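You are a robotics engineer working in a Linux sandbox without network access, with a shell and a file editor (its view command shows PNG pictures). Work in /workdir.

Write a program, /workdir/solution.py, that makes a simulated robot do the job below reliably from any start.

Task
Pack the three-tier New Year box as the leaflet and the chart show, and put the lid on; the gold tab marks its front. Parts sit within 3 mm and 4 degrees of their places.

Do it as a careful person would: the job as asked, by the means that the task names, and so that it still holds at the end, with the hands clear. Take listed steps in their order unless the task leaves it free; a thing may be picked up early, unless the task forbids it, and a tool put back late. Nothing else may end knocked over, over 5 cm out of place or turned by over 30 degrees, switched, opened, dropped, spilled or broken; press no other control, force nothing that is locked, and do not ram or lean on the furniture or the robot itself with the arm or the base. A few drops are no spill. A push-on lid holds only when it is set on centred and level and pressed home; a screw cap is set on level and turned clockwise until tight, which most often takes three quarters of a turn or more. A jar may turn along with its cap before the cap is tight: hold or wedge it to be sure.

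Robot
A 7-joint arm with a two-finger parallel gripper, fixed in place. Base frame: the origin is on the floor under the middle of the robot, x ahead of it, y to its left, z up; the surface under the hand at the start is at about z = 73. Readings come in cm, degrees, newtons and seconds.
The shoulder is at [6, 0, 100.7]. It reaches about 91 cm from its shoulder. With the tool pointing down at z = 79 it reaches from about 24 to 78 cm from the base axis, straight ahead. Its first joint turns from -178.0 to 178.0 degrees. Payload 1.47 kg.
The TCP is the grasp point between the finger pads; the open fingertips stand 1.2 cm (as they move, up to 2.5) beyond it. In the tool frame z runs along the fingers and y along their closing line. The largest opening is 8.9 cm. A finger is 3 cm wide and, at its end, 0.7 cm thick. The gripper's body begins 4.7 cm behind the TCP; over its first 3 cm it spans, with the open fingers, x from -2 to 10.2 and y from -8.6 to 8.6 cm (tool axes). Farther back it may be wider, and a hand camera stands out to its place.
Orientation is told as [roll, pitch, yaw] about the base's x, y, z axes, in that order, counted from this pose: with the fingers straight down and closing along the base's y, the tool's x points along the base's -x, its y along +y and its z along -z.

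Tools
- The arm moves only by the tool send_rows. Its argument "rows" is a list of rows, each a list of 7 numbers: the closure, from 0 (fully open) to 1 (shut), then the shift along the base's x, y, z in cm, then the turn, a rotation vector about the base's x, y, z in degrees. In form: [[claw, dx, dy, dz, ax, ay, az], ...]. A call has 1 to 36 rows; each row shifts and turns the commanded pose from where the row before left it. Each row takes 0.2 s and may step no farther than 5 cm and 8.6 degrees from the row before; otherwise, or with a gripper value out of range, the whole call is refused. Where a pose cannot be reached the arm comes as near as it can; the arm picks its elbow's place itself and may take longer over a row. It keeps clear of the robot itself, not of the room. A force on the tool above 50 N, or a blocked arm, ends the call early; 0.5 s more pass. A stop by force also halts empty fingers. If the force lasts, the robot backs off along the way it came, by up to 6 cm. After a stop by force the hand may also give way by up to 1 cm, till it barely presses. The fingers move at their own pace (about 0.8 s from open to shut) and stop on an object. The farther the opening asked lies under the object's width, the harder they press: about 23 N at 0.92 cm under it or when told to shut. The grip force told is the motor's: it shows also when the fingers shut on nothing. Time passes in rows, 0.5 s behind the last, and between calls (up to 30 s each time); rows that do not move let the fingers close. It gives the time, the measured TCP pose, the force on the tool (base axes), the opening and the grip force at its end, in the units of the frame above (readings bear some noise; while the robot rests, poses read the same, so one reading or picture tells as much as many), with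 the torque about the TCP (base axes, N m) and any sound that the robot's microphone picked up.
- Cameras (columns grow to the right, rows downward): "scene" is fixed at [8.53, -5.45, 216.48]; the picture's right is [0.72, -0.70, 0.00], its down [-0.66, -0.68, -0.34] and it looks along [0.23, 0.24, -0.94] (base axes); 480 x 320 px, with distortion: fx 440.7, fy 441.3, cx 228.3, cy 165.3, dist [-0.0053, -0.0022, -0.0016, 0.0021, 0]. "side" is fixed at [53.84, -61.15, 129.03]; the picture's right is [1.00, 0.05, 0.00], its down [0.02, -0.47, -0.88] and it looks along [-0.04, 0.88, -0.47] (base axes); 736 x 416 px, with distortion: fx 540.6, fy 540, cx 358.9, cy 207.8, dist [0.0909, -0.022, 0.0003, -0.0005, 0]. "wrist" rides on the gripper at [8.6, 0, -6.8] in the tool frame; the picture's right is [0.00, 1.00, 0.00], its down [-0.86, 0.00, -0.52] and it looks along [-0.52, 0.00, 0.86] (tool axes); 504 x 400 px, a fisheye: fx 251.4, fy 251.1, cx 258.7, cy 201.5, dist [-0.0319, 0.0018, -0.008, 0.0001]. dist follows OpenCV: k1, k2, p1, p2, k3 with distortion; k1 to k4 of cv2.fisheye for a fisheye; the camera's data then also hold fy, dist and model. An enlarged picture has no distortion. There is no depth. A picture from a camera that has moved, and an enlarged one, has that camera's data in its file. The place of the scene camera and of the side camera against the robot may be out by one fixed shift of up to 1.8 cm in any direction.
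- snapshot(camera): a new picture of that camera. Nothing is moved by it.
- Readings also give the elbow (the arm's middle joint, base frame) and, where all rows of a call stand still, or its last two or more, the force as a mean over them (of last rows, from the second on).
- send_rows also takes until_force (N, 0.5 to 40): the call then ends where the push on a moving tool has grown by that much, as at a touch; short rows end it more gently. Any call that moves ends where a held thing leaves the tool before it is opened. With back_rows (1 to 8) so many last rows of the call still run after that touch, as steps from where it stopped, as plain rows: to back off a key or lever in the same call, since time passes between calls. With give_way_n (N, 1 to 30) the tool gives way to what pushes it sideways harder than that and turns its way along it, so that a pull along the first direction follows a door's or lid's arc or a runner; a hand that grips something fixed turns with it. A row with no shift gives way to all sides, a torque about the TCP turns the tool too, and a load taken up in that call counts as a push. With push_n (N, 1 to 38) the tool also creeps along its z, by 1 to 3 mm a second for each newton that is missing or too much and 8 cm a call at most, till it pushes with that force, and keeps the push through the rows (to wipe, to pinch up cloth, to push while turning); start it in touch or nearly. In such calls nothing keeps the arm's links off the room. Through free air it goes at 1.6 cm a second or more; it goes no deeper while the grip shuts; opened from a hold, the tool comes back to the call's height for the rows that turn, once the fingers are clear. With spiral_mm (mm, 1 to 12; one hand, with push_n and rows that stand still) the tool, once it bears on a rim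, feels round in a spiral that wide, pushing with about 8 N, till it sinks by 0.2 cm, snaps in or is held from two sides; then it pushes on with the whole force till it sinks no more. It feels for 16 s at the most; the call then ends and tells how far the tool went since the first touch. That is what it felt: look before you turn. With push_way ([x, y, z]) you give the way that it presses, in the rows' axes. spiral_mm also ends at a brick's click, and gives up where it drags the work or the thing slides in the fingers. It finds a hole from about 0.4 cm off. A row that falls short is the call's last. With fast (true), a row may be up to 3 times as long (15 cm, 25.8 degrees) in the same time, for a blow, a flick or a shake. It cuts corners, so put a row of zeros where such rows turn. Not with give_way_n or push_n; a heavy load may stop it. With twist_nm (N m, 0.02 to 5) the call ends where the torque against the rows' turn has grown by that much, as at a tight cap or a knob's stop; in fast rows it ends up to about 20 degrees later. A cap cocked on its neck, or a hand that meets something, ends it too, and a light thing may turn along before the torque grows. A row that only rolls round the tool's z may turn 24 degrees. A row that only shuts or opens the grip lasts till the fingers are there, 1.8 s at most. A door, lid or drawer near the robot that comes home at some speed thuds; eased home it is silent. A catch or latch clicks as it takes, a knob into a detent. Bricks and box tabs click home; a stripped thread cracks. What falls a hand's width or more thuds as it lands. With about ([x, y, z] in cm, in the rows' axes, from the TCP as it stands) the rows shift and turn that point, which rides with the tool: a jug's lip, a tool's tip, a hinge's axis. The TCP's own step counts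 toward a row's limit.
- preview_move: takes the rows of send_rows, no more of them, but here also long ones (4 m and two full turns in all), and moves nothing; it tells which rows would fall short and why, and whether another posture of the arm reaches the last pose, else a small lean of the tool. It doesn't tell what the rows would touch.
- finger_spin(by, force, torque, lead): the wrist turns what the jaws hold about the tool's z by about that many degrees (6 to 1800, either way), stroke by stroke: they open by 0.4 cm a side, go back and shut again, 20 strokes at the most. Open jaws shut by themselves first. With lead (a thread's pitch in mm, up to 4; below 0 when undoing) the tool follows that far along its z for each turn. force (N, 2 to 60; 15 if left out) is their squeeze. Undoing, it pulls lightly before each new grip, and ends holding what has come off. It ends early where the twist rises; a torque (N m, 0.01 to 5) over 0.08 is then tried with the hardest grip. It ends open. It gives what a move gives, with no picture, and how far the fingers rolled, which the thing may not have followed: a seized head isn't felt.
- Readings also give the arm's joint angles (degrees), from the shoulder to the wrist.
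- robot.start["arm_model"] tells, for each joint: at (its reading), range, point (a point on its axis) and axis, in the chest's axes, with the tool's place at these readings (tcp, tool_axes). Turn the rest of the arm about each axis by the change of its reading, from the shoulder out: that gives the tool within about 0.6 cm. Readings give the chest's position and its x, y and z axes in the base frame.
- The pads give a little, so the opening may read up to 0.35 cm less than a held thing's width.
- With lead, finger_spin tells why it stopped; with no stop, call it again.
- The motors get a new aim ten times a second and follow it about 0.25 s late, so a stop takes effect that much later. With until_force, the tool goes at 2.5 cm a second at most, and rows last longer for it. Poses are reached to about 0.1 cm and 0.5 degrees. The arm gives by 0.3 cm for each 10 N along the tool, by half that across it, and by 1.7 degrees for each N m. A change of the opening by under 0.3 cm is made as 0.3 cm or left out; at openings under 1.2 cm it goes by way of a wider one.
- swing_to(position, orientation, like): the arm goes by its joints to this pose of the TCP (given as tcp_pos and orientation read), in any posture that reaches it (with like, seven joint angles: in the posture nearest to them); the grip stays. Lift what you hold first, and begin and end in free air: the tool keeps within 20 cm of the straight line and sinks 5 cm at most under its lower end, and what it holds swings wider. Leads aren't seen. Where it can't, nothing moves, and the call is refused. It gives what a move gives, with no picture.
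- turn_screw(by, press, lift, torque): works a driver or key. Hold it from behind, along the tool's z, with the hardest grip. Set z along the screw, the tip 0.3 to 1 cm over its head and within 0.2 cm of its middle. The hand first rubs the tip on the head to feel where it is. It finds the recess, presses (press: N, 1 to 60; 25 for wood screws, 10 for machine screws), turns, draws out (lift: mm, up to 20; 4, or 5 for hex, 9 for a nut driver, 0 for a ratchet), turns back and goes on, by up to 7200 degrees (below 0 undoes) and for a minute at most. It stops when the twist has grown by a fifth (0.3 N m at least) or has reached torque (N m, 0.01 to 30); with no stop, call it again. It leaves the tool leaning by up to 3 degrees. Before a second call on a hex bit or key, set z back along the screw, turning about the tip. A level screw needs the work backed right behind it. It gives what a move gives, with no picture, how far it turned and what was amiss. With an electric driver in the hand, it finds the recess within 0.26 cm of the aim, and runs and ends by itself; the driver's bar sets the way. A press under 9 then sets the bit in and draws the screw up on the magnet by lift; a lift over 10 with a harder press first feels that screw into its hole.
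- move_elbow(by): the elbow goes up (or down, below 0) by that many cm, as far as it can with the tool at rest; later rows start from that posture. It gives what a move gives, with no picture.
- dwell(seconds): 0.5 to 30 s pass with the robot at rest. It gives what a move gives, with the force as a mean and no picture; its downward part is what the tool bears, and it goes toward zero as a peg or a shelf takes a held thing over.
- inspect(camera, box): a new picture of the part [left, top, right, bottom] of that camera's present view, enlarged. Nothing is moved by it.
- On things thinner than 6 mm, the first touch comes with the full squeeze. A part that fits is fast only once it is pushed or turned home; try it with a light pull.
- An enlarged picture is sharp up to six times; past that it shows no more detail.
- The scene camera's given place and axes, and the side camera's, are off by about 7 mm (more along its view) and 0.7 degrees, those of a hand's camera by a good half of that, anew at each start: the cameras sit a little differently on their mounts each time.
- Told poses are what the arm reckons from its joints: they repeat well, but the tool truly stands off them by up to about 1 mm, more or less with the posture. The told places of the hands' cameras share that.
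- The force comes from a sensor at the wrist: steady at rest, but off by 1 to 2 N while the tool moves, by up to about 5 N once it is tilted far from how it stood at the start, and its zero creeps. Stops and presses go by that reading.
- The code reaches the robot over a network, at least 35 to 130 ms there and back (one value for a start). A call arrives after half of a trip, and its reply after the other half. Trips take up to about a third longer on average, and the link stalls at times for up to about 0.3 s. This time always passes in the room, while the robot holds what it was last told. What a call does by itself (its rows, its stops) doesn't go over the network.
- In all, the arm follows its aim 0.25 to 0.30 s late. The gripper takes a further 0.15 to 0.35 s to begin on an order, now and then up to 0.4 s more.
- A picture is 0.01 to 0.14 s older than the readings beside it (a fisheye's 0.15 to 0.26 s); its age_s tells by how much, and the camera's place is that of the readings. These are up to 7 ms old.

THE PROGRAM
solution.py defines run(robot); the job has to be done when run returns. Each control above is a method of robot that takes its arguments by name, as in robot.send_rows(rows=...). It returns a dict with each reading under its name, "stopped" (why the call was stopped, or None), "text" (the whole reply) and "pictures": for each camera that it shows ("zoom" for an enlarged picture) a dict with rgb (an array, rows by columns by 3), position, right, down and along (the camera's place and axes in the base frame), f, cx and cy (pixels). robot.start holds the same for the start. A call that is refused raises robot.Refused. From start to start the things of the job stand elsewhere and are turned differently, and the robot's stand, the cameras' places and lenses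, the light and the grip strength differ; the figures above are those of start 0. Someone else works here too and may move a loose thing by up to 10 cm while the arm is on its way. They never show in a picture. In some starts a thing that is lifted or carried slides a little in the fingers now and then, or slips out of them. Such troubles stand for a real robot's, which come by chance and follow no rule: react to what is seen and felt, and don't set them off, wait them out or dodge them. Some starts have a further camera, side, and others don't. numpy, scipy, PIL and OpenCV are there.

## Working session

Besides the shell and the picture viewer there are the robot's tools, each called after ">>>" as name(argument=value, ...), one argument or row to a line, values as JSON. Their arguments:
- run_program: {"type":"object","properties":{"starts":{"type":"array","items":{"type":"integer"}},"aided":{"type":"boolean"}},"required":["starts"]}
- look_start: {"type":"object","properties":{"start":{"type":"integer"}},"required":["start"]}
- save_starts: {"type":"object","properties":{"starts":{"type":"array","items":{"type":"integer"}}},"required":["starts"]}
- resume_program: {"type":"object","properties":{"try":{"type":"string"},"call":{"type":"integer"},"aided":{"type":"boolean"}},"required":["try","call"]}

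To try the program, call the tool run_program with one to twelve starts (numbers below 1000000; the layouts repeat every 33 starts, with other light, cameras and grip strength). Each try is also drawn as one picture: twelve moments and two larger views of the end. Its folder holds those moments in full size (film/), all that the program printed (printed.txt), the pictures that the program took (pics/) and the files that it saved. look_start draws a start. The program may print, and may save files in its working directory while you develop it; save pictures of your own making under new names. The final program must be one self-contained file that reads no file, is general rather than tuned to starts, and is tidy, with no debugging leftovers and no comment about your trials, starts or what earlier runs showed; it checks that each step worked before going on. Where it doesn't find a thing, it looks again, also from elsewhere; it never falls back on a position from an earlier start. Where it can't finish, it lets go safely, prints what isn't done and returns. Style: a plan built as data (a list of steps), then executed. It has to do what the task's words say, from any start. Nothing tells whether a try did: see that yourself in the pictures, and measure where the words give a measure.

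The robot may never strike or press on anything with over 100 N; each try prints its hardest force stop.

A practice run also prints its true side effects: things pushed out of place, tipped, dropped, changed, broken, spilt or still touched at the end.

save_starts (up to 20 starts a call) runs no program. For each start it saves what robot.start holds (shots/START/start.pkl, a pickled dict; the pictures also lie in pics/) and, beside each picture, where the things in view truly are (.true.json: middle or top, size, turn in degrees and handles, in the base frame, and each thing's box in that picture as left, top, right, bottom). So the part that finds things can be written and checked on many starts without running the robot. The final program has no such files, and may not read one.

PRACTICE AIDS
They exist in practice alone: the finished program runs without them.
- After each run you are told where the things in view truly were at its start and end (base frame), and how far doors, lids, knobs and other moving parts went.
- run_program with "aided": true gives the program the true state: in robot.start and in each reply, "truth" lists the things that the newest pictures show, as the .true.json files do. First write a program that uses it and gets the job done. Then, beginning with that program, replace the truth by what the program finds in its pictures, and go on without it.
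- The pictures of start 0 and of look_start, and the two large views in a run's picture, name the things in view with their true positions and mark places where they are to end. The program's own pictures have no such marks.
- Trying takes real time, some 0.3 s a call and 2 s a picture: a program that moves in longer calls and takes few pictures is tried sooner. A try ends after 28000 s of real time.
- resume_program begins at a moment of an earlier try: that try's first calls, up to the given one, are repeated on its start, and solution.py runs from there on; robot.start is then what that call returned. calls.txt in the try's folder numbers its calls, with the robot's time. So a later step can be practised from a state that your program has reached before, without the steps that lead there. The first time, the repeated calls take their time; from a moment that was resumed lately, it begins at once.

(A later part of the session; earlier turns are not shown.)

>>> run_program(
  starts=[138,139,140,141,142,143,144,145,146,147],
)

```text
start 138: the program ran to its end; ended at 1137 s after 565 calls; force stops 0; side effects: none; picture: runs/043_start138/film.png
truly, at the start (base frame, cm): footed bottom tier middle [41.1, 34.4, 76.5], turned -144.0 degrees; lacquer tier middle [16.7, 42.8, 75.9], turned -49.0 degrees; lacquer tier middle [31.8, 55.0, 75.9], turned -51.0 degrees; lacquer lid middle [17.6, 69.0, 74.6], turned -51.0 degrees; long divider middle [8.0, 61.5, 75.6], turned -50.0 degrees; long divider middle [5.7, 59.6, 75.6], turned -50.0 degrees; long divider middle [3.4, 57.7, 75.6], turned -50.0 degrees; long divider middle [1.1, 55.7, 75.6], turned -50.0 degrees; long divider middle [-1.1, 53.8, 75.6], turned -50.0 degrees; short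 divider middle [-3.6, 52.0, 75.6], turned -50.0 degrees; taro cup middle [63.5, 5.7, 75.8], turned 21.0 degrees; carrot cup middle [57.8, 40.1, 74.8], turned -177.0 degrees; lotus root cup middle [73.8, 13.2, 75.8], turned -41.0 degrees; kelp roll cup middle [84.1, 7.2, 74.8], turned -58.0 degrees; black bean cup middle [72.2, 31.1, 74.8], turned -142.0 degrees; chestnut cup middle [50.3, 46.3, 74.8], turned -27.0 degrees
truly, at the end (base frame, cm): footed bottom tier middle [41.1, 34.4, 76.5], turned -144.0 degrees; lacquer tier middle [41.4, 34.3, 87.5], turned -54.0 degrees; lacquer tier middle [41.4, 34.2, 82.3], turned -54.0 degrees; lacquer lid middle [41.4, 34.3, 91.4], turned -54.0 degrees; long divider middle [41.4, 34.1, 76.9], turned -144.0 degrees; long divider middle [41.3, 34.3, 87.3], turned -144.0 degrees; long divider middle [41.4, 34.2, 82.1], turned -143.0 degrees; long divider middle [41.4, 34.1, 76.9], turned -54.0 degrees; long divider middle [41.4, 34.2, 82.1], turned -54.0 degrees; short divider middle [39.4, 36.8, 87.3], turned -54.0 degrees; taro cup middle [46.7, 33.3, 76.9], turned 102.0 degrees; carrot cup middle [40.6, 29.0, 76.9], turned -169.0 degrees; lotus root cup middle [42.2, 39.5, 76.9], turned 24.0 degrees; kelp roll cup middle [36.2, 35.0, 76.9], turned 8.0 degrees; black bean cup middle [46.6, 33.4, 82.1], turned -105.0 degrees; chestnut cup middle [40.6, 29.0, 82.1], turned -5.0 degrees
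done: find the parts
done: bottom tier: divider from left to right
done: bottom tier: divider from front to back
done: bottom tier: taro
carrot: the fingers met something beside the carrot
carrot: the carrot is not where it was
done: bottom tier: carrot
done: bottom tier: lotus root
done: bottom tier: kelp roll
done: bottom tier: check
done: make room round the box
done: middle tier on
done: middle tier: divider from left to right
done: middle tier: divider from front to back
done: middle tier: black beans
done: middle tier: chestnuts
done: middle tier: green beans
done: middle tier: salmon roe
done: middle tier: check
done: top tier on
done: top tier: divider from left to right
done: top tier: short divider in the front half
done: top tier: prawns
done: top tier: fish cake
done: top tier: egg roll
done: top tier: check
done: lid on

start 139: the program ran to its end; ended at 1066 s after 508 calls; force stops 0; side effects: none; picture: runs/043_start139/film.png
truly, at the start (base frame, cm): footed bottom tier middle [37.7, 15.5, 76.5], turned 105.0 degrees; lacquer tier middle [36.2, 37.8, 75.9], turned -91.0 degrees; lacquer tier middle [55.8, 36.0, 75.9], turned -90.0 degrees; lacquer lid middle [58.1, 54.8, 74.6], turned 91.0 degrees; long divider middle [45.8, 55.1, 75.6], turned -91.0 degrees; long divider middle [42.8, 55.2, 75.6], turned -91.0 degrees; long divider middle [39.8, 55.2, 75.6], turned -91.0 degrees; long divider middle [36.8, 55.3, 75.6], turned -91.0 degrees; long divider middle [33.8, 55.4, 75.6], turned -91.0 degrees; short divider middle [30.8, 55.6, 75.6], turned -91.0 degrees; taro cup middle [47.9, -39.5, 74.8], turned 83.0 degrees; carrot cup middle [61.6, -12.5, 75.4], turned -67.0 degrees; lotus root cup middle [46.1, -26.5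, 75.8], turned 8.0 degrees; kelp roll cup middle [62.7, 0.9, 74.8], turned 178.0 degrees; black bean cup middle [35.7, -8.0, 75.8], turned -38.0 degrees; chestnut cup middle [57.9, 12.5, 74.8], turned 165.0 degrees
truly, at the end (base frame, cm): footed bottom tier middle [37.7, 15.5, 76.5], turned 105.0 degrees; lacquer tier middle [37.4, 15.5, 82.3], turned -165.0 degrees; lacquer tier middle [37.4, 15.6, 87.5], turned -75.0 degrees; lacquer lid middle [37.4, 15.6, 91.4], turned 105.0 degrees; long divider middle [37.3, 15.4, 76.9], turned -75.0 degrees; long divider middle [37.3, 15.6, 87.3], turned -75.0 degrees; long divider middle [37.3, 15.5, 82.1], turned -75.0 degrees; long divider middle [37.3, 15.5, 76.9], turned -165.0 degrees; long divider middle [37.3, 15.5, 82.1], turned -165.0 degrees; short divider middle [40.5, 16.4, 87.3], turned -166.0 degrees; taro cup middle [34.7, 10.9, 76.9], turned -173.0 degrees; carrot cup middle [32.8, 18.1, 76.9], turned 8.0 degrees; lotus root cup middle [41.9, 12.7, 76.9], turned 94.0 degrees; kelp roll cup middle [40.0, 20.1, 76.9], turned -122.0 degrees; black bean cup middle [34.8, 11.0, 82.1], turned 36.0 degrees; chestnut cup middle [32.8, 18.2, 82.1], turned -153.0 degrees
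done: find the parts
done: bottom tier: divider from left to right
done: bottom tier: divider from front to back
done: bottom tier: taro
done: bottom tier: carrot
done: bottom tier: lotus root
done: bottom tier: kelp roll
done: bottom tier: check
done: make room round the box
done: middle tier on
done: middle tier: divider from left to right
done: middle tier: divider from front to back
done: middle tier: black beans
done: middle tier: chestnuts
done: middle tier: green beans
done: middle tier: salmon roe
done: middle tier: check
done: top tier on
done: top tier: divider from left to right
done: top tier: short divider in the front half
done: top tier: prawns
done: top tier: fish cake
done: top tier: egg roll
done: top tier: check
done: lid on

start 140: the program ran to its end; ended at 1121 s after 554 calls; force stops 0; side effects: none; picture: runs/043_start140/film.png
truly, at the start (base frame, cm): footed bottom tier middle [46.4, 32.2, 76.5], turned -49.0 degrees; lacquer tier middle [20.4, 36.9, 75.9], turned -49.0 degrees; lacquer tier middle [34.7, 48.7, 75.9], turned -130.0 degrees; lacquer lid middle [23.4, 67.1, 74.6], turned 37.0 degrees; long divider middle [13.1, 58.9, 75.6], turned -45.0 degrees; long divider middle [11.0, 56.8, 75.6], turned -45.0 degrees; long divider middle [8.8, 54.7, 75.6], turned -45.0 degrees; long divider middle [6.7, 52.6, 75.6], turned -45.0 degrees; long divider middle [4.6, 50.5, 75.6], turned -45.0 degrees; short divider middle [2.3, 48.5, 75.6], turned -45.0 degrees; taro cup middle [89.3, 5.0, 74.8], turned -91.0 degrees; carrot cup middle [72.1, 14.5, 75.8], turned -45.0 degrees; lotus root cup middle [29.8, 26.8, 74.8], turned 133.0 degrees; kelp roll cup middle [51.5, -2.2, 74.8], turned -178.0 degrees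; black bean cup middle [51.0, 10.7, 75.8], turned 31.0 degrees; chestnut cup middle [67.4, 5.6, 75.8], turned -107.0 degrees
truly, at the end (base frame, cm): footed bottom tier middle [46.4, 32.2, 76.5], turned -49.0 degrees; lacquer tier middle [46.8, 32.4, 82.3], turned -49.0 degrees; lacquer tier middle [46.8, 32.3, 87.5], turned -139.0 degrees; lacquer lid middle [46.8, 32.4, 91.4], turned 41.0 degrees; long divider middle [46.7, 32.5, 76.9], turned 131.0 degrees; long divider middle [46.8, 32.3, 87.3], turned 131.0 degrees; long divider middle [46.8, 32.5, 82.1], turned 131.0 degrees; long divider middle [46.7, 32.4, 76.9], turned -139.0 degrees; long divider middle [46.8, 32.5, 82.1], turned -139.0 degrees; short divider middle [44.4, 30.2, 87.3], turned 41.0 degrees; taro cup middle [47.1, 37.7, 76.9], turned -19.0 degrees; carrot cup middle [52.1, 31.9, 76.9], turned -64.0 degrees; lotus root cup middle [41.4, 33.0, 76.9], turned -126.0 degrees; kelp roll cup middle [46.4, 27.1, 76.9], turned 178.0 degrees; black bean cup middle [47.2, 37.8, 82.1], turned 102.0 degrees; chestnut cup middle [52.2, 32.0, 82.1], turned -110.0 degrees
done: find the parts
done: bottom tier: divider from left to right
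done: bottom tier: divider from front to back
done: bottom tier: taro
done: bottom tier: carrot
done: bottom tier: lotus root
done: bottom tier: kelp roll
done: bottom tier: check
done: make room round the box
done: middle tier on
done: middle tier: divider from left to right
done: middle tier: divider from front to back
done: middle tier: black beans
done: middle tier: chestnuts
done: middle tier: green beans
done: middle tier: salmon roe
done: middle tier: check
done: top tier on
done: top tier: divider from left to right
done: top tier: short divider in the front half
done: top tier: prawns
done: top tier: fish cake
done: top tier: egg roll
done: top tier: check
done: lid on

start 141: the program ran to its end; ended at 1021 s after 526 calls; force stops 0; side effects: none; picture: runs/043_start141/film.png
truly, at the start (base frame, cm): footed bottom tier middle [49.7, 0.8, 76.5], turned -175.0 degrees; lacquer tier middle [35.9, 22.6, 75.9], turned -92.0 degrees; lacquer tier middle [55.0, 21.2, 75.9], turned -88.0 degrees; lacquer lid middle [57.3, 39.2, 74.6], turned -86.0 degrees; long divider middle [43.8, 41.2, 75.6], turned -86.0 degrees; long divider middle [40.8, 41.0, 75.6], turned -86.0 degrees; long divider middle [37.8, 40.8, 75.6], turned -86.0 degrees; long divider middle [34.8, 40.6, 75.6], turned -86.0 degrees; long divider middle [31.8, 40.3, 75.6], turned -86.0 degrees; short divider middle [28.8, 40.3, 75.6], turned -86.0 degrees; taro cup middle [29.7, -28.8, 74.8], turned -135.0 degrees; carrot cup middle [64.6, -7.6, 74.8], turned -92.0 degrees; lotus root cup middle [33.8, -2.9, 74.8], turned 34.0 degrees; kelp roll cup middle [58.6, -22.0, 75.8], turned 70.0 degrees; black bean cup middle [30.1, -12.6, 74.8], turned -8.0 degrees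; chestnut cup middle [47.1, -32.8, 75.8], turned 33.0 degrees
truly, at the end (base frame, cm): footed bottom tier middle [49.8, 0.8, 76.5], turned -175.0 degrees; lacquer tier middle [49.9, 0.3, 82.3], turned -85.0 degrees; lacquer tier middle [50.0, 0.4, 87.5], turned -85.0 degrees; lacquer lid middle [50.0, 0.4, 91.4], turned -85.0 degrees; long divider middle [49.9, 0.3, 76.9], turned -175.0 degrees; long divider middle [50.0, 0.4, 87.3], turned -175.0 degrees; long divider middle [49.9, 0.3, 82.1], turned -175.0 degrees; long divider middle [49.8, 0.3, 76.9], turned 95.0 degrees; long divider middle [49.9, 0.2, 82.1], turned 95.0 degrees; short divider middle [49.7, 3.5, 87.3], turned -85.0 degrees; taro cup middle [54.0, -3.2, 76.9], turned -130.0 degrees; carrot cup middle [46.5, -3.8, 76.9], turned -88.0 degrees; lotus root cup middle [53.3, 4.5, 76.9], turned 84.0 degrees; kelp roll cup middle [45.8, 3.7, 76.9], turned 150.0 degrees; black bean cup middle [54.0, -3.1, 82.1], turned -19.0 degrees; chestnut cup middle [46.6, -3.8, 82.1], turned 38.0 degrees
done: find the parts
done: bottom tier: divider from left to right
done: bottom tier: divider from front to back
done: bottom tier: taro
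carrot: the carrot slipped out of the fingers
done: bottom tier: carrot
done: bottom tier: lotus root
done: bottom tier: kelp roll
done: bottom tier: check
done: make room round the box
done: middle tier on
done: middle tier: divider from left to right
done: middle tier: divider from front to back
black bean: the black bean slipped out of the fingers
done: middle tier: black beans
done: middle tier: chestnuts
done: middle tier: green beans
done: middle tier: salmon roe
done: middle tier: check
done: top tier on
done: top tier: divider from left to right
done: top tier: short divider in the front half
done: top tier: prawns
done: top tier: fish cake
done: top tier: egg roll
done: top tier: check
done: lid on

start 142: the program ran to its end; ended at 1082 s after 533 calls; force stops 0; side effects: none; picture: runs/043_start142/film.png
truly, at the start (base frame, cm): footed bottom tier middle [42.0, 37.8, 76.5], turned -44.0 degrees; lacquer tier middle [21.0, 47.5, 75.9], turned -46.0 degrees; lacquer tier middle [36.8, 59.8, 75.9], turned -53.0 degrees; lacquer lid middle [23.2, 74.9, 74.6], turned -51.0 degrees; long divider middle [12.7, 64.0, 75.6], turned -42.0 degrees; long divider middle [10.6, 61.8, 75.6], turned -42.0 degrees; long divider middle [8.6, 59.6, 75.6], turned -42.0 degrees; long divider middle [6.6, 57.4, 75.6], turned -42.0 degrees; long divider middle [4.6, 55.1, 75.6], turned -42.0 degrees; short divider middle [2.4, 53.0, 75.6], turned -42.0 degrees; taro cup middle [60.3, 43.5, 74.8], turned 123.0 degrees; carrot cup middle [36.8, 21.1, 74.8], turned -89.0 degrees; lotus root cup middle [49.7, 51.8, 74.8], turned -167.0 degrees; kelp roll cup middle [83.9, 5.5, 74.8], turned -16.0 degrees; black bean cup middle [69.3, -2.7,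 75.3], turned 2.0 degrees; chestnut cup middle [51.4, 4.4, 74.8], turned -178.0 degrees
truly, at the end (base frame, cm): footed bottom tier middle [41.9, 37.8, 76.5], turned -44.0 degrees; lacquer tier middle [42.1, 38.1, 82.3], turned -44.0 degrees; lacquer tier middle [42.1, 38.1, 87.5], turned -135.0 degrees; lacquer lid middle [42.1, 38.2, 91.4], turned -45.0 degrees; long divider middle [42.2, 38.1, 76.9], turned -44.0 degrees; long divider middle [42.2, 38.1, 87.3], turned -45.0 degrees; long divider middle [42.1, 38.1, 82.1], turned -44.0 degrees; long divider middle [42.2, 38.1, 76.9], turned -134.0 degrees; long divider middle [42.1, 38.1, 82.1], turned -135.0 degrees; short divider middle [39.9, 35.8, 87.3], turned 44.0 degrees; taro cup middle [42.1, 43.5, 76.9], turned 169.0 degrees; carrot cup middle [47.6, 38.2, 76.9], turned -120.0 degrees; lotus root cup middle [36.9, 38.2, 76.9], turned -167.0 degrees; kelp roll cup middle [42.4, 32.8, 76.9], turned -15.0 degrees; black bean cup middle [42.1, 43.5, 82.1], turned 135.0 degrees; chestnut cup middle [47.5, 38.1, 82.1], turned -178.0 degrees
done: find the parts
done: bottom tier: divider from left to right
done: bottom tier: divider from front to back
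done: bottom tier: taro
done: bottom tier: carrot
done: bottom tier: lotus root
done: bottom tier: kelp roll
done: bottom tier: check
done: make room round the box
done: middle tier on
done: middle tier: divider from left to right
done: middle tier: divider from front to back
done: middle tier: black beans
done: middle tier: chestnuts
done: middle tier: green beans
done: middle tier: salmon roe
done: middle tier: check
done: top tier on
done: top tier: divider from left to right
done: top tier: short divider in the front half
done: top tier: prawns
done: top tier: fish cake
done: top tier: egg roll
done: top tier: check
done: lid on

start 143: the program ran to its end; ended at 1202 s after 564 calls; force stops 0; side effects: none; picture: runs/043_start143/film.png
truly, at the start (base frame, cm): footed bottom tier middle [48.7, 38.0, 76.5], turned -133.0 degrees; lacquer tier middle [25.9, 32.5, 75.9], turned 132.0 degrees; lacquer tier middle [36.3, 56.0, 75.9], turned -37.0 degrees; lacquer lid middle [20.5, 74.6, 74.6], turned 134.0 degrees; long divider middle [11.5, 62.9, 75.6], turned -36.0 degrees; long divider middle [9.7, 60.4, 75.6], turned -36.0 degrees; long divider middle [8.0, 58.0, 75.6], turned -36.0 degrees; long divider middle [6.2, 55.6, 75.6], turned -36.0 degrees; long divider middle [4.4, 53.2, 75.6], turned -36.0 degrees; short divider middle [2.5, 50.9, 75.6], turned -36.0 degrees; taro cup middle [75.6, -9.7, 74.8], turned 41.0 degrees; carrot cup middle [48.6, 8.5, 75.8], turned 117.0 degrees; lotus root cup middle [73.1, 12.2, 75.8], turned -86.0 degrees; kelp roll cup middle [71.4, 3.5, 75.8], turned -133.0 degrees; black bean cup middle [43.2, 4.1, 74.8], turned 130.0 degrees; chestnut cup middle [38.6, 24.4, 74.8], turned 8.0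 degrees
truly, at the end (base frame, cm): footed bottom tier middle [48.8, 38.0, 76.5], turned -133.0 degrees; lacquer tier middle [49.0, 37.9, 87.5], turned 137.0 degrees; lacquer tier middle [49.1, 37.8, 82.3], turned -43.0 degrees; lacquer lid middle [49.0, 38.0, 91.4], turned 137.0 degrees; long divider middle [49.0, 37.8, 76.9], turned -133.0 degrees; long divider middle [49.1, 37.9, 87.3], turned -133.0 degrees; long divider middle [49.1, 37.8, 82.1], turned -133.0 degrees; long divider middle [49.0, 37.8, 76.9], turned 137.0 degrees; long divider middle [49.1, 37.8, 82.1], turned 137.0 degrees; short divider middle [46.7, 40.1, 87.3], turned -43.0 degrees; taro cup middle [54.5, 37.8, 76.9], turned 58.0 degrees; carrot cup middle [49.3, 32.5, 76.9], turned 104.0 degrees; lotus root cup middle [49.1, 43.0, 76.9], turned -100.0 degrees; kelp roll cup middle [43.9, 37.6, 76.9], turned -129.0 degrees; black bean cup middle [54.4, 37.9, 82.1], turned 132.0 degrees; chestnut cup middle [49.3, 32.5, 82.1], turned -95.0 degrees
done: find the parts
done: bottom tier: divider from left to right
done: bottom tier: divider from front to back
done: bottom tier: taro
done: bottom tier: carrot
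done: bottom tier: lotus root
done: bottom tier: kelp roll
done: bottom tier: check
done: make room round the box
done: middle tier on
done: middle tier: divider from left to right
done: middle tier: divider from front to back
done: middle tier: black beans
done: middle tier: chestnuts
done: middle tier: green beans
done: middle tier: salmon roe
done: middle tier: check
done: top tier on
third lower divider: the third lower divider slipped out of the fingers
done: top tier: divider from left to right
done: top tier: short divider in the front half
done: top tier: prawns
done: top tier: fish cake
done: top tier: egg roll
done: top tier: check
done: lid on

start 144: the program ran to its end; ended at 1461 s after 690 calls; force stops 0; side effects: none; picture: runs/043_start144/film.png
truly, at the start (base frame, cm): footed bottom tier middle [41.1, 11.2, 76.5], turned -97.0 degrees; lacquer tier middle [42.3, 33.9, 75.9], turned 88.0 degrees; lacquer tier middle [60.9, 31.4, 75.9], turned 174.0 degrees; lacquer lid middle [62.2, 52.6, 74.6], turned -92.0 degrees; long divider middle [50.1, 54.1, 75.6], turned -89.0 degrees; long divider middle [47.1, 54.1, 75.6], turned -89.0 degrees; long divider middle [44.1, 54.0, 75.6], turned -89.0 degrees; long divider middle [41.1, 54.0, 75.6], turned -89.0 degrees; long divider middle [38.1, 54.0, 75.6], turned -89.0 degrees; short divider middle [35.1, 54.2, 75.6], turned -89.0 degrees; taro cup middle [69.0, -27.0, 74.8], turned -3.0 degrees; carrot cup middle [68.9, 2.5, 74.8], turned 93.0 degrees; lotus root cup middle [56.4, 12.4, 74.8], turned -89.0 degrees; kelp roll cup middle [34.3, -24.8, 74.8], turned 30.0 degrees; black bean cup middle [57.0, -21.7, 75.8], turned 58.0 degrees; chestnut cup middle [58.7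, -7.4, 75.8], turned 65.0 degrees
truly, at the end (base frame, cm): footed bottom tier middle [41.0, 11.3, 76.5], turned -97.0 degrees; lacquer tier middle [41.5, 11.3, 82.3], turned 83.0 degrees; lacquer tier middle [41.4, 11.3, 87.5], turned 173.0 degrees; lacquer lid middle [41.5, 11.4, 91.4], turned -97.0 degrees; long divider middle [41.5, 11.2, 76.9], turned -97.0 degrees; long divider middle [41.4, 11.4, 87.3], turned -97.0 degrees; long divider middle [41.5, 11.3, 82.1], turned -97.0 degrees; long divider middle [41.5, 11.2, 76.9], turned 173.0 degrees; long divider middle [41.4, 11.2, 82.1], turned 173.0 degrees; short divider middle [38.2, 11.8, 87.3], turned -7.0 degrees; taro cup middle [45.7, 14.6, 76.9], turned 94.0 degrees; carrot cup middle [44.7, 7.2, 76.9], turned 132.0 degrees; lotus root cup middle [38.4, 15.5, 76.9], turned -66.0 degrees; kelp roll cup middle [37.4, 8.0, 76.9], turned 113.0 degrees; black bean cup middle [45.7, 14.6, 82.1], turned 123.0 degrees; chestnut cup middle [44.8, 7.1, 82.1], turned 117.0 degrees
done: find the parts
done: bottom tier: divider from left to right
done: bottom tier: divider from front to back
done: bottom tier: taro
done: bottom tier: carrot
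done: bottom tier: lotus root
done: bottom tier: kelp roll
done: bottom tier: check
done: make room round the box
done: middle tier on
done: middle tier: divider from left to right
done: middle tier: divider from front to back
done: middle tier: black beans
done: middle tier: chestnuts
done: middle tier: green beans
done: middle tier: salmon roe
done: middle tier: check
done: top tier on
done: top tier: divider from left to right
short divider: the short divider slipped out of the fingers
short divider: the short divider slipped out of the fingers
done: top tier: short divider in the front half
done: top tier: prawns
done: top tier: fish cake
egg roll: the egg roll slipped out of the fingers
egg roll: the egg roll is not where it was
done: top tier: egg roll
done: top tier: check
done: lid on

start 145: the program ran to its end; ended at 1156 s after 578 calls; force stops 0; side effects: none; picture: runs/043_start145/film.png
truly, at the start (base frame, cm): footed bottom tier middle [45.0, 39.4, 76.5], turned -42.0 degrees; lacquer tier middle [20.5, 46.3, 75.9], turned -38.0 degrees; lacquer tier middle [35.8, 58.8, 75.9], turned -47.0 degrees; lacquer lid middle [19.8, 74.9, 74.6], turned -37.0 degrees; long divider middle [11.9, 64.0, 75.6], turned -45.0 degrees; long divider middle [9.8, 61.9, 75.6], turned -45.0 degrees; long divider middle [7.7, 59.8, 75.6], turned -45.0 degrees; long divider middle [5.5, 57.7, 75.6], turned -45.0 degrees; long divider middle [3.4, 55.6, 75.6], turned -45.0 degrees; short divider middle [1.1, 53.6, 75.6], turned -45.0 degrees; taro cup middle [63.6, -5.8, 75.5], turned -127.0 degrees; carrot cup middle [70.3, 20.3, 75.8], turned -68.0 degrees; lotus root cup middle [34.0, 27.1, 74.8], turned -104.0 degrees; kelp roll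 cup middle [78.5, 14.3, 75.8], turned 64.0 degrees; black bean cup middle [80.2, 3.1, 74.8], turned -64.0 degrees; chestnut cup middle [43.2, 14.6, 75.4], turned -50.0 degrees
truly, at the end (base frame, cm): footed bottom tier middle [45.1, 39.4, 76.5], turned -42.0 degrees; lacquer tier middle [45.4, 39.7, 82.3], turned -42.0 degrees; lacquer tier middle [45.4, 39.7, 87.5], turned -42.0 degrees; lacquer lid middle [45.4, 39.7, 91.4], turned -42.0 degrees; long divider middle [45.3, 39.8, 76.9], turned 138.0 degrees; long divider middle [45.5, 39.7, 87.3], turned 138.0 degrees; long divider middle [45.4, 39.7, 82.1], turned 138.0 degrees; long divider middle [45.4, 39.8, 76.9], turned -132.0 degrees; long divider middle [45.4, 39.8, 82.1], turned -132.0 degrees; short divider middle [43.3, 37.4, 87.3], turned 48.0 degrees; taro cup middle [45.1, 45.0, 76.9], turned 0.0 degrees; carrot cup middle [50.8, 40.0, 76.9], turned -80.0 degrees; lotus root cup middle [40.0, 39.5, 76.9], turned -55.0 degrees; kelp roll cup middle [45.8, 34.5, 76.9], turned 37.0 degrees; black bean cup middle [45.1, 45.1, 82.1], turned 15.0 degrees; chestnut cup middle [50.8, 40.0, 82.1], turned -77.0 degrees
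done: find the parts
done: bottom tier: divider from left to right
done: bottom tier: divider from front to back
taro: the taro is not where it was
done: bottom tier: taro
done: bottom tier: carrot
done: bottom tier: lotus root
done: bottom tier: kelp roll
done: bottom tier: check
done: make room round the box
done: middle tier on
done: middle tier: divider from left to right
done: middle tier: divider from front to back
done: middle tier: black beans
done: middle tier: chestnuts
done: middle tier: green beans
done: middle tier: salmon roe
done: middle tier: check
done: top tier on
third lower divider: the third lower divider slipped out of the fingers
done: top tier: divider from left to right
done: top tier: short divider in the front half
done: top tier: prawns
done: top tier: fish cake
done: top tier: egg roll
done: top tier: check
done: lid on

start 146: the program ran to its end; ended at 1060 s after 526 calls; force stops 0; side effects: none; picture: runs/043_start146/film.png
truly, at the start (base frame, cm): footed bottom tier middle [51.7, -4.3, 76.5], turned -92.0 degrees; lacquer tier middle [35.1, 17.1, 75.9], turned -91.0 degrees; lacquer tier middle [56.0, 18.3, 75.9], turned -76.0 degrees; lacquer lid middle [57.7, 41.2, 74.6], turned 167.0 degrees; long divider middle [44.3, 37.9, 75.6], turned -87.0 degrees; long divider middle [41.3, 37.8, 75.6], turned -87.0 degrees; long divider middle [38.3, 37.6, 75.6], turned -87.0 degrees; long divider middle [35.3, 37.4, 75.6], turned -87.0 degrees; long divider middle [32.3, 37.3, 75.6], turned -87.0 degrees; short divider middle [29.3, 37.3, 75.6], turned -87.0 degrees; taro cup middle [50.3, -28.8, 75.8], turned 14.0 degrees; carrot cup middle [68.1, -18.3, 74.8], turned -72.0 degrees; lotus root cup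 middle [35.5, -21.1, 75.8], turned 99.0 degrees; kelp roll cup middle [66.0, -45.0, 74.8], turned 51.0 degrees; black bean cup middle [33.1, -5.1, 74.8], turned -59.0 degrees; chestnut cup middle [28.5, -16.0, 74.8], turned 164.0 degrees
truly, at the end (base frame, cm): footed bottom tier middle [51.7, -4.4, 76.5], turned -92.0 degrees; lacquer tier middle [52.1, -4.4, 82.3], turned -92.0 degrees; lacquer tier middle [52.0, -4.5, 87.5], turned -92.0 degrees; lacquer lid middle [52.0, -4.5, 91.4], turned 88.0 degrees; long divider middle [52.1, -4.4, 76.9], turned 88.0 degrees; long divider middle [52.0, -4.4, 87.3], turned 88.0 degrees; long divider middle [52.1, -4.4, 82.1], turned 88.0 degrees; long divider middle [52.1, -4.3, 76.9], turned 178.0 degrees; long divider middle [52.1, -4.5, 82.1], turned 178.0 degrees; short divider middle [48.8, -4.3, 87.3], turned -2.0 degrees; taro cup middle [56.0, -0.8, 76.9], turned 93.0 degrees; carrot cup middle [55.7, -8.4, 76.9], turned -59.0 degrees; lotus root cup middle [48.5, -0.5, 76.9], turned 172.0 degrees; kelp roll cup middle [48.2, -8.1, 76.9], turned 49.0 degrees; black bean cup middle [55.9, -0.8, 82.1], turned 30.0 degrees; chestnut cup middle [55.7, -8.5, 82.1], turned 146.0 degrees
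done: find the parts
done: bottom tier: divider from left to right
done: bottom tier: divider from front to back
taro: the taro is not where it was
done: bottom tier: taro
done: bottom tier: carrot
done: bottom tier: lotus root
done: bottom tier: kelp roll
done: bottom tier: check
done: make room round the box
done: middle tier on
done: middle tier: divider from left to right
done: middle tier: divider from front to back
done: middle tier: black beans
done: middle tier: chestnuts
done: middle tier: green beans
done: middle tier: salmon roe
done: middle tier: check
done: top tier on
done: top tier: divider from left to right
done: top tier: short divider in the front half
done: top tier: prawns
done: top tier: fish cake
done: top tier: egg roll
done: top tier: check
done: lid on

start 147: the program ran to its end; ended at 2222 s after 1026 calls; force stops 0; side effects: none; picture: runs/043_start147/film.png
truly, at the start (base frame, cm): footed bottom tier middle [54.6, 10.8, 76.5], turned -93.0 degrees; lacquer tier middle [42.3, 30.2, 75.9], turned -89.0 degrees; lacquer tier middle [62.5, 32.0, 75.9], turned -78.0 degrees; lacquer lid middle [63.7, 53.4, 74.6], turned -2.0 degrees; long divider middle [51.2, 55.2, 75.6], turned -79.0 degrees; long divider middle [48.2, 54.6, 75.6], turned -79.0 degrees; long divider middle [45.3, 54.1, 75.6], turned -79.0 degrees; long divider middle [42.3, 53.5, 75.6], turned -79.0 degrees; long divider middle [39.4, 53.0, 75.6], turned -79.0 degrees; short divider middle [36.4, 52.6, 75.6], turned -79.0 degrees; taro cup middle [46.5, -8.2, 75.8], turned 78.0 degrees; carrot cup middle [56.2, -10.3, 75.8], turned 142.0 degrees; lotus root cup middle [35.0, 13.6, 74.8], turned 96.0 degrees; kelp roll cup middle [36.9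, -17.9, 74.8], turned 61.0 degrees; black bean cup middle [69.4, 5.2, 74.8], turned -112.0 degrees; chestnut cup middle [31.2, -5.8, 74.8], turned -138.0 degrees
truly, at the end (base frame, cm): footed bottom tier middle [54.6, 10.9, 76.5], turned -93.0 degrees; lacquer tier middle [55.1, 10.9, 82.3], turned -93.0 degrees; lacquer tier middle [55.0, 11.0, 87.5], turned -93.0 degrees; lacquer lid middle [63.7, 53.4, 74.6], turned -2.0 degrees; long divider middle [55.0, 10.8, 76.9], turned -93.0 degrees; long divider middle [55.0, 11.0, 87.3], turned -93.0 degrees; long divider middle [55.0, 10.9, 82.1], turned -93.0 degrees; long divider middle [55.0, 10.9, 76.9], turned 176.0 degrees; long divider middle [55.1, 10.9, 82.1], turned 177.0 degrees; short divider middle [51.8, 11.2, 87.3], turned -4.0 degrees; taro cup middle [58.9, 14.4, 76.9], turned 135.0 degrees; carrot cup middle [58.6, 6.9, 76.9], turned -162.0 degrees; lotus root cup middle [51.5, 14.8, 76.9], turned -151.0 degrees; kelp roll cup middle [51.1, 7.3, 76.9], turned 132.0 degrees; black bean cup middle [59.0, 14.5, 82.1], turned -32.0 degrees; chestnut cup middle [58.6, 6.9, 82.1], turned -82.0 degrees
done: find the parts
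first lower divider: the first lower divider slipped out of the fingers
done: bottom tier: divider from left to right
done: bottom tier: divider from front to back
done: bottom tier: taro
done: bottom tier: carrot
lotus root: the lotus root slipped out of the fingers
lotus root: the fingers did not get hold of the lotus root
done: bottom tier: lotus root
done: bottom tier: kelp roll
done: bottom tier: check
done: make room round the box
done: middle tier on
done: middle tier: divider from left to right
done: middle tier: divider from front to back
black bean: the black bean is not where it was
black bean: the fingers met something beside the black bean
done: middle tier: black beans
done: middle tier: chestnuts
done: middle tier: green beans
done: middle tier: salmon roe
done: middle tier: check
done: top tier on
done: top tier: divider from left to right
done: top tier: short divider in the front half
done: top tier: prawns
fish cake: the fish cake slipped out of the fingers
fish cake: the fish cake is not where it was
fish cake: the fish cake is not where it was
fish cake: the fish cake is not where it was
fish cake: the fish cake is not where it was
Stopped: the fish cake is not where it was. Not done: top tier: fish cake; top tier: egg roll; top tier: check; lid on
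```

```bash
cd /workdir; for r in runs/043*; do echo "== $r: $(grep -c '^done' $r/printed.txt) steps"; grep -v '^done\|^$' $r/printed.txt | cut -c1-150 | head -12; done
```

```text
== runs/043_start138: 25 steps
carrot: the fingers met something beside the carrot
carrot: the carrot is not where it was
== runs/043_start139: 25 steps
== runs/043_start140: 25 steps
== runs/043_start141: 25 steps
carrot: the carrot slipped out of the fingers
black bean: the black bean slipped out of the fingers
== runs/043_start142: 25 steps
== runs/043_start143: 25 steps
third lower divider: the third lower divider slipped out of the fingers
== runs/043_start144: 25 steps
short divider: the short divider slipped out of the fingers
short divider: the short divider slipped out of the fingers
egg roll: the egg roll slipped out of the fingers
egg roll: the egg roll is not where it was
== runs/043_start145: 25 steps
taro: the taro is not where it was
third lower divider: the third lower divider slipped out of the fingers
== runs/043_start146: 25 steps
taro: the taro is not where it was
== runs/043_start147: 21 steps
first lower divider: the first lower divider slipped out of the fingers
lotus root: the lotus root slipped out of the fingers
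lotus root: the fingers did not get hold of the lotus root
black bean: the black bean is not where it was
black bean: the fingers met something beside the black bean
fish cake: the fish cake slipped out of the fingers
fish cake: the fish cake is not where it was
fish cake: the fish cake is not where it was
fish cake: the fish cake is not where it was
fish cake: the fish cake is not where it was
Stopped: the fish cake is not where it was. Not done: top tier: fish cake; top tier: egg roll; top tier: check; lid on
```

```bash
cd /workdir; ls runs | tail -15; ls runs/043_start147 | head; cat runs/043_start147/printed.txt; wc -l src/*; cat dev/final.sh dev/build.sh
```

```text
041_start134
041_start135
041_start136
041_start137
042_start133
043_start138
043_start139
043_start140
043_start141
043_start142
043_start143
043_start144
043_start145
043_start146
043_start147
calls.txt
film
film.png
pics
printed.txt
solution.py
done: find the parts
first lower divider: the first lower divider slipped out of the fingers
done: bottom tier: divider from left to right
done: bottom tier: divider from front to back
done: bottom tier: taro
done: bottom tier: carrot
lotus root: the lotus root slipped out of the fingers
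lotus root: the fingers did not get hold of the lotus root
done: bottom tier: lotus root
done: bottom tier: kelp roll
done: bottom tier: check
done: make room round the box
done: middle tier on
done: middle tier: divider from left to right
done: middle tier: divider from front to back
black bean: the black bean is not where it was
black bean: the fingers met something beside the black bean
done: middle tier: black beans
done: middle tier: chestnuts
done: middle tier: green beans
done: middle tier: salmon roe
done: middle tier: check
done: top tier on
done: top tier: divider from left to right
done: top tier: short divider in the front half
done: top tier: prawns
fish cake: the fish cake slipped out of the fingers
fish cake: the fish cake is not where it was
fish cake: the fish cake is not where it was
fish cake: the fish cake is not where it was
fish cake: the fish cake is not where it was
Stopped: the fish cake is not where it was. Not done: top tier: fish cake; top tier: egg roll; top tier: check; lid on
    41 src/00_head.py
   134 src/10_geometry.py
    93 src/20_arm.py
   195 src/30_camera.py
   144 src/35_edges.py
   151 src/37_search.py
   471 src/40_parts.py
   232 src/50_room.py
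   204 src/60_hand.py
   238 src/70_finder.py
   297 src/80_packer.py
    48 src/90_plan.py
  2248 total
#!/bin/bash
# the clean build
cd /workdir; python3 - <<'P'
import glob
open('solution.py','w').write('\n\n'.join(open(f).read().strip('\n')+'\n' for f in sorted(glob.glob('src/*.py'))))
P
python3 -m py_compile solution.py; wc -l solution.py
#!/bin/bash
# usage: build.sh [extra files]; always appends the harness
cd /workdir; (for f in src/*.py "$@"; do cat $f; echo; echo; done; cat dev/harness.py) > solution.py; python3 -m py_compile solution.py
```

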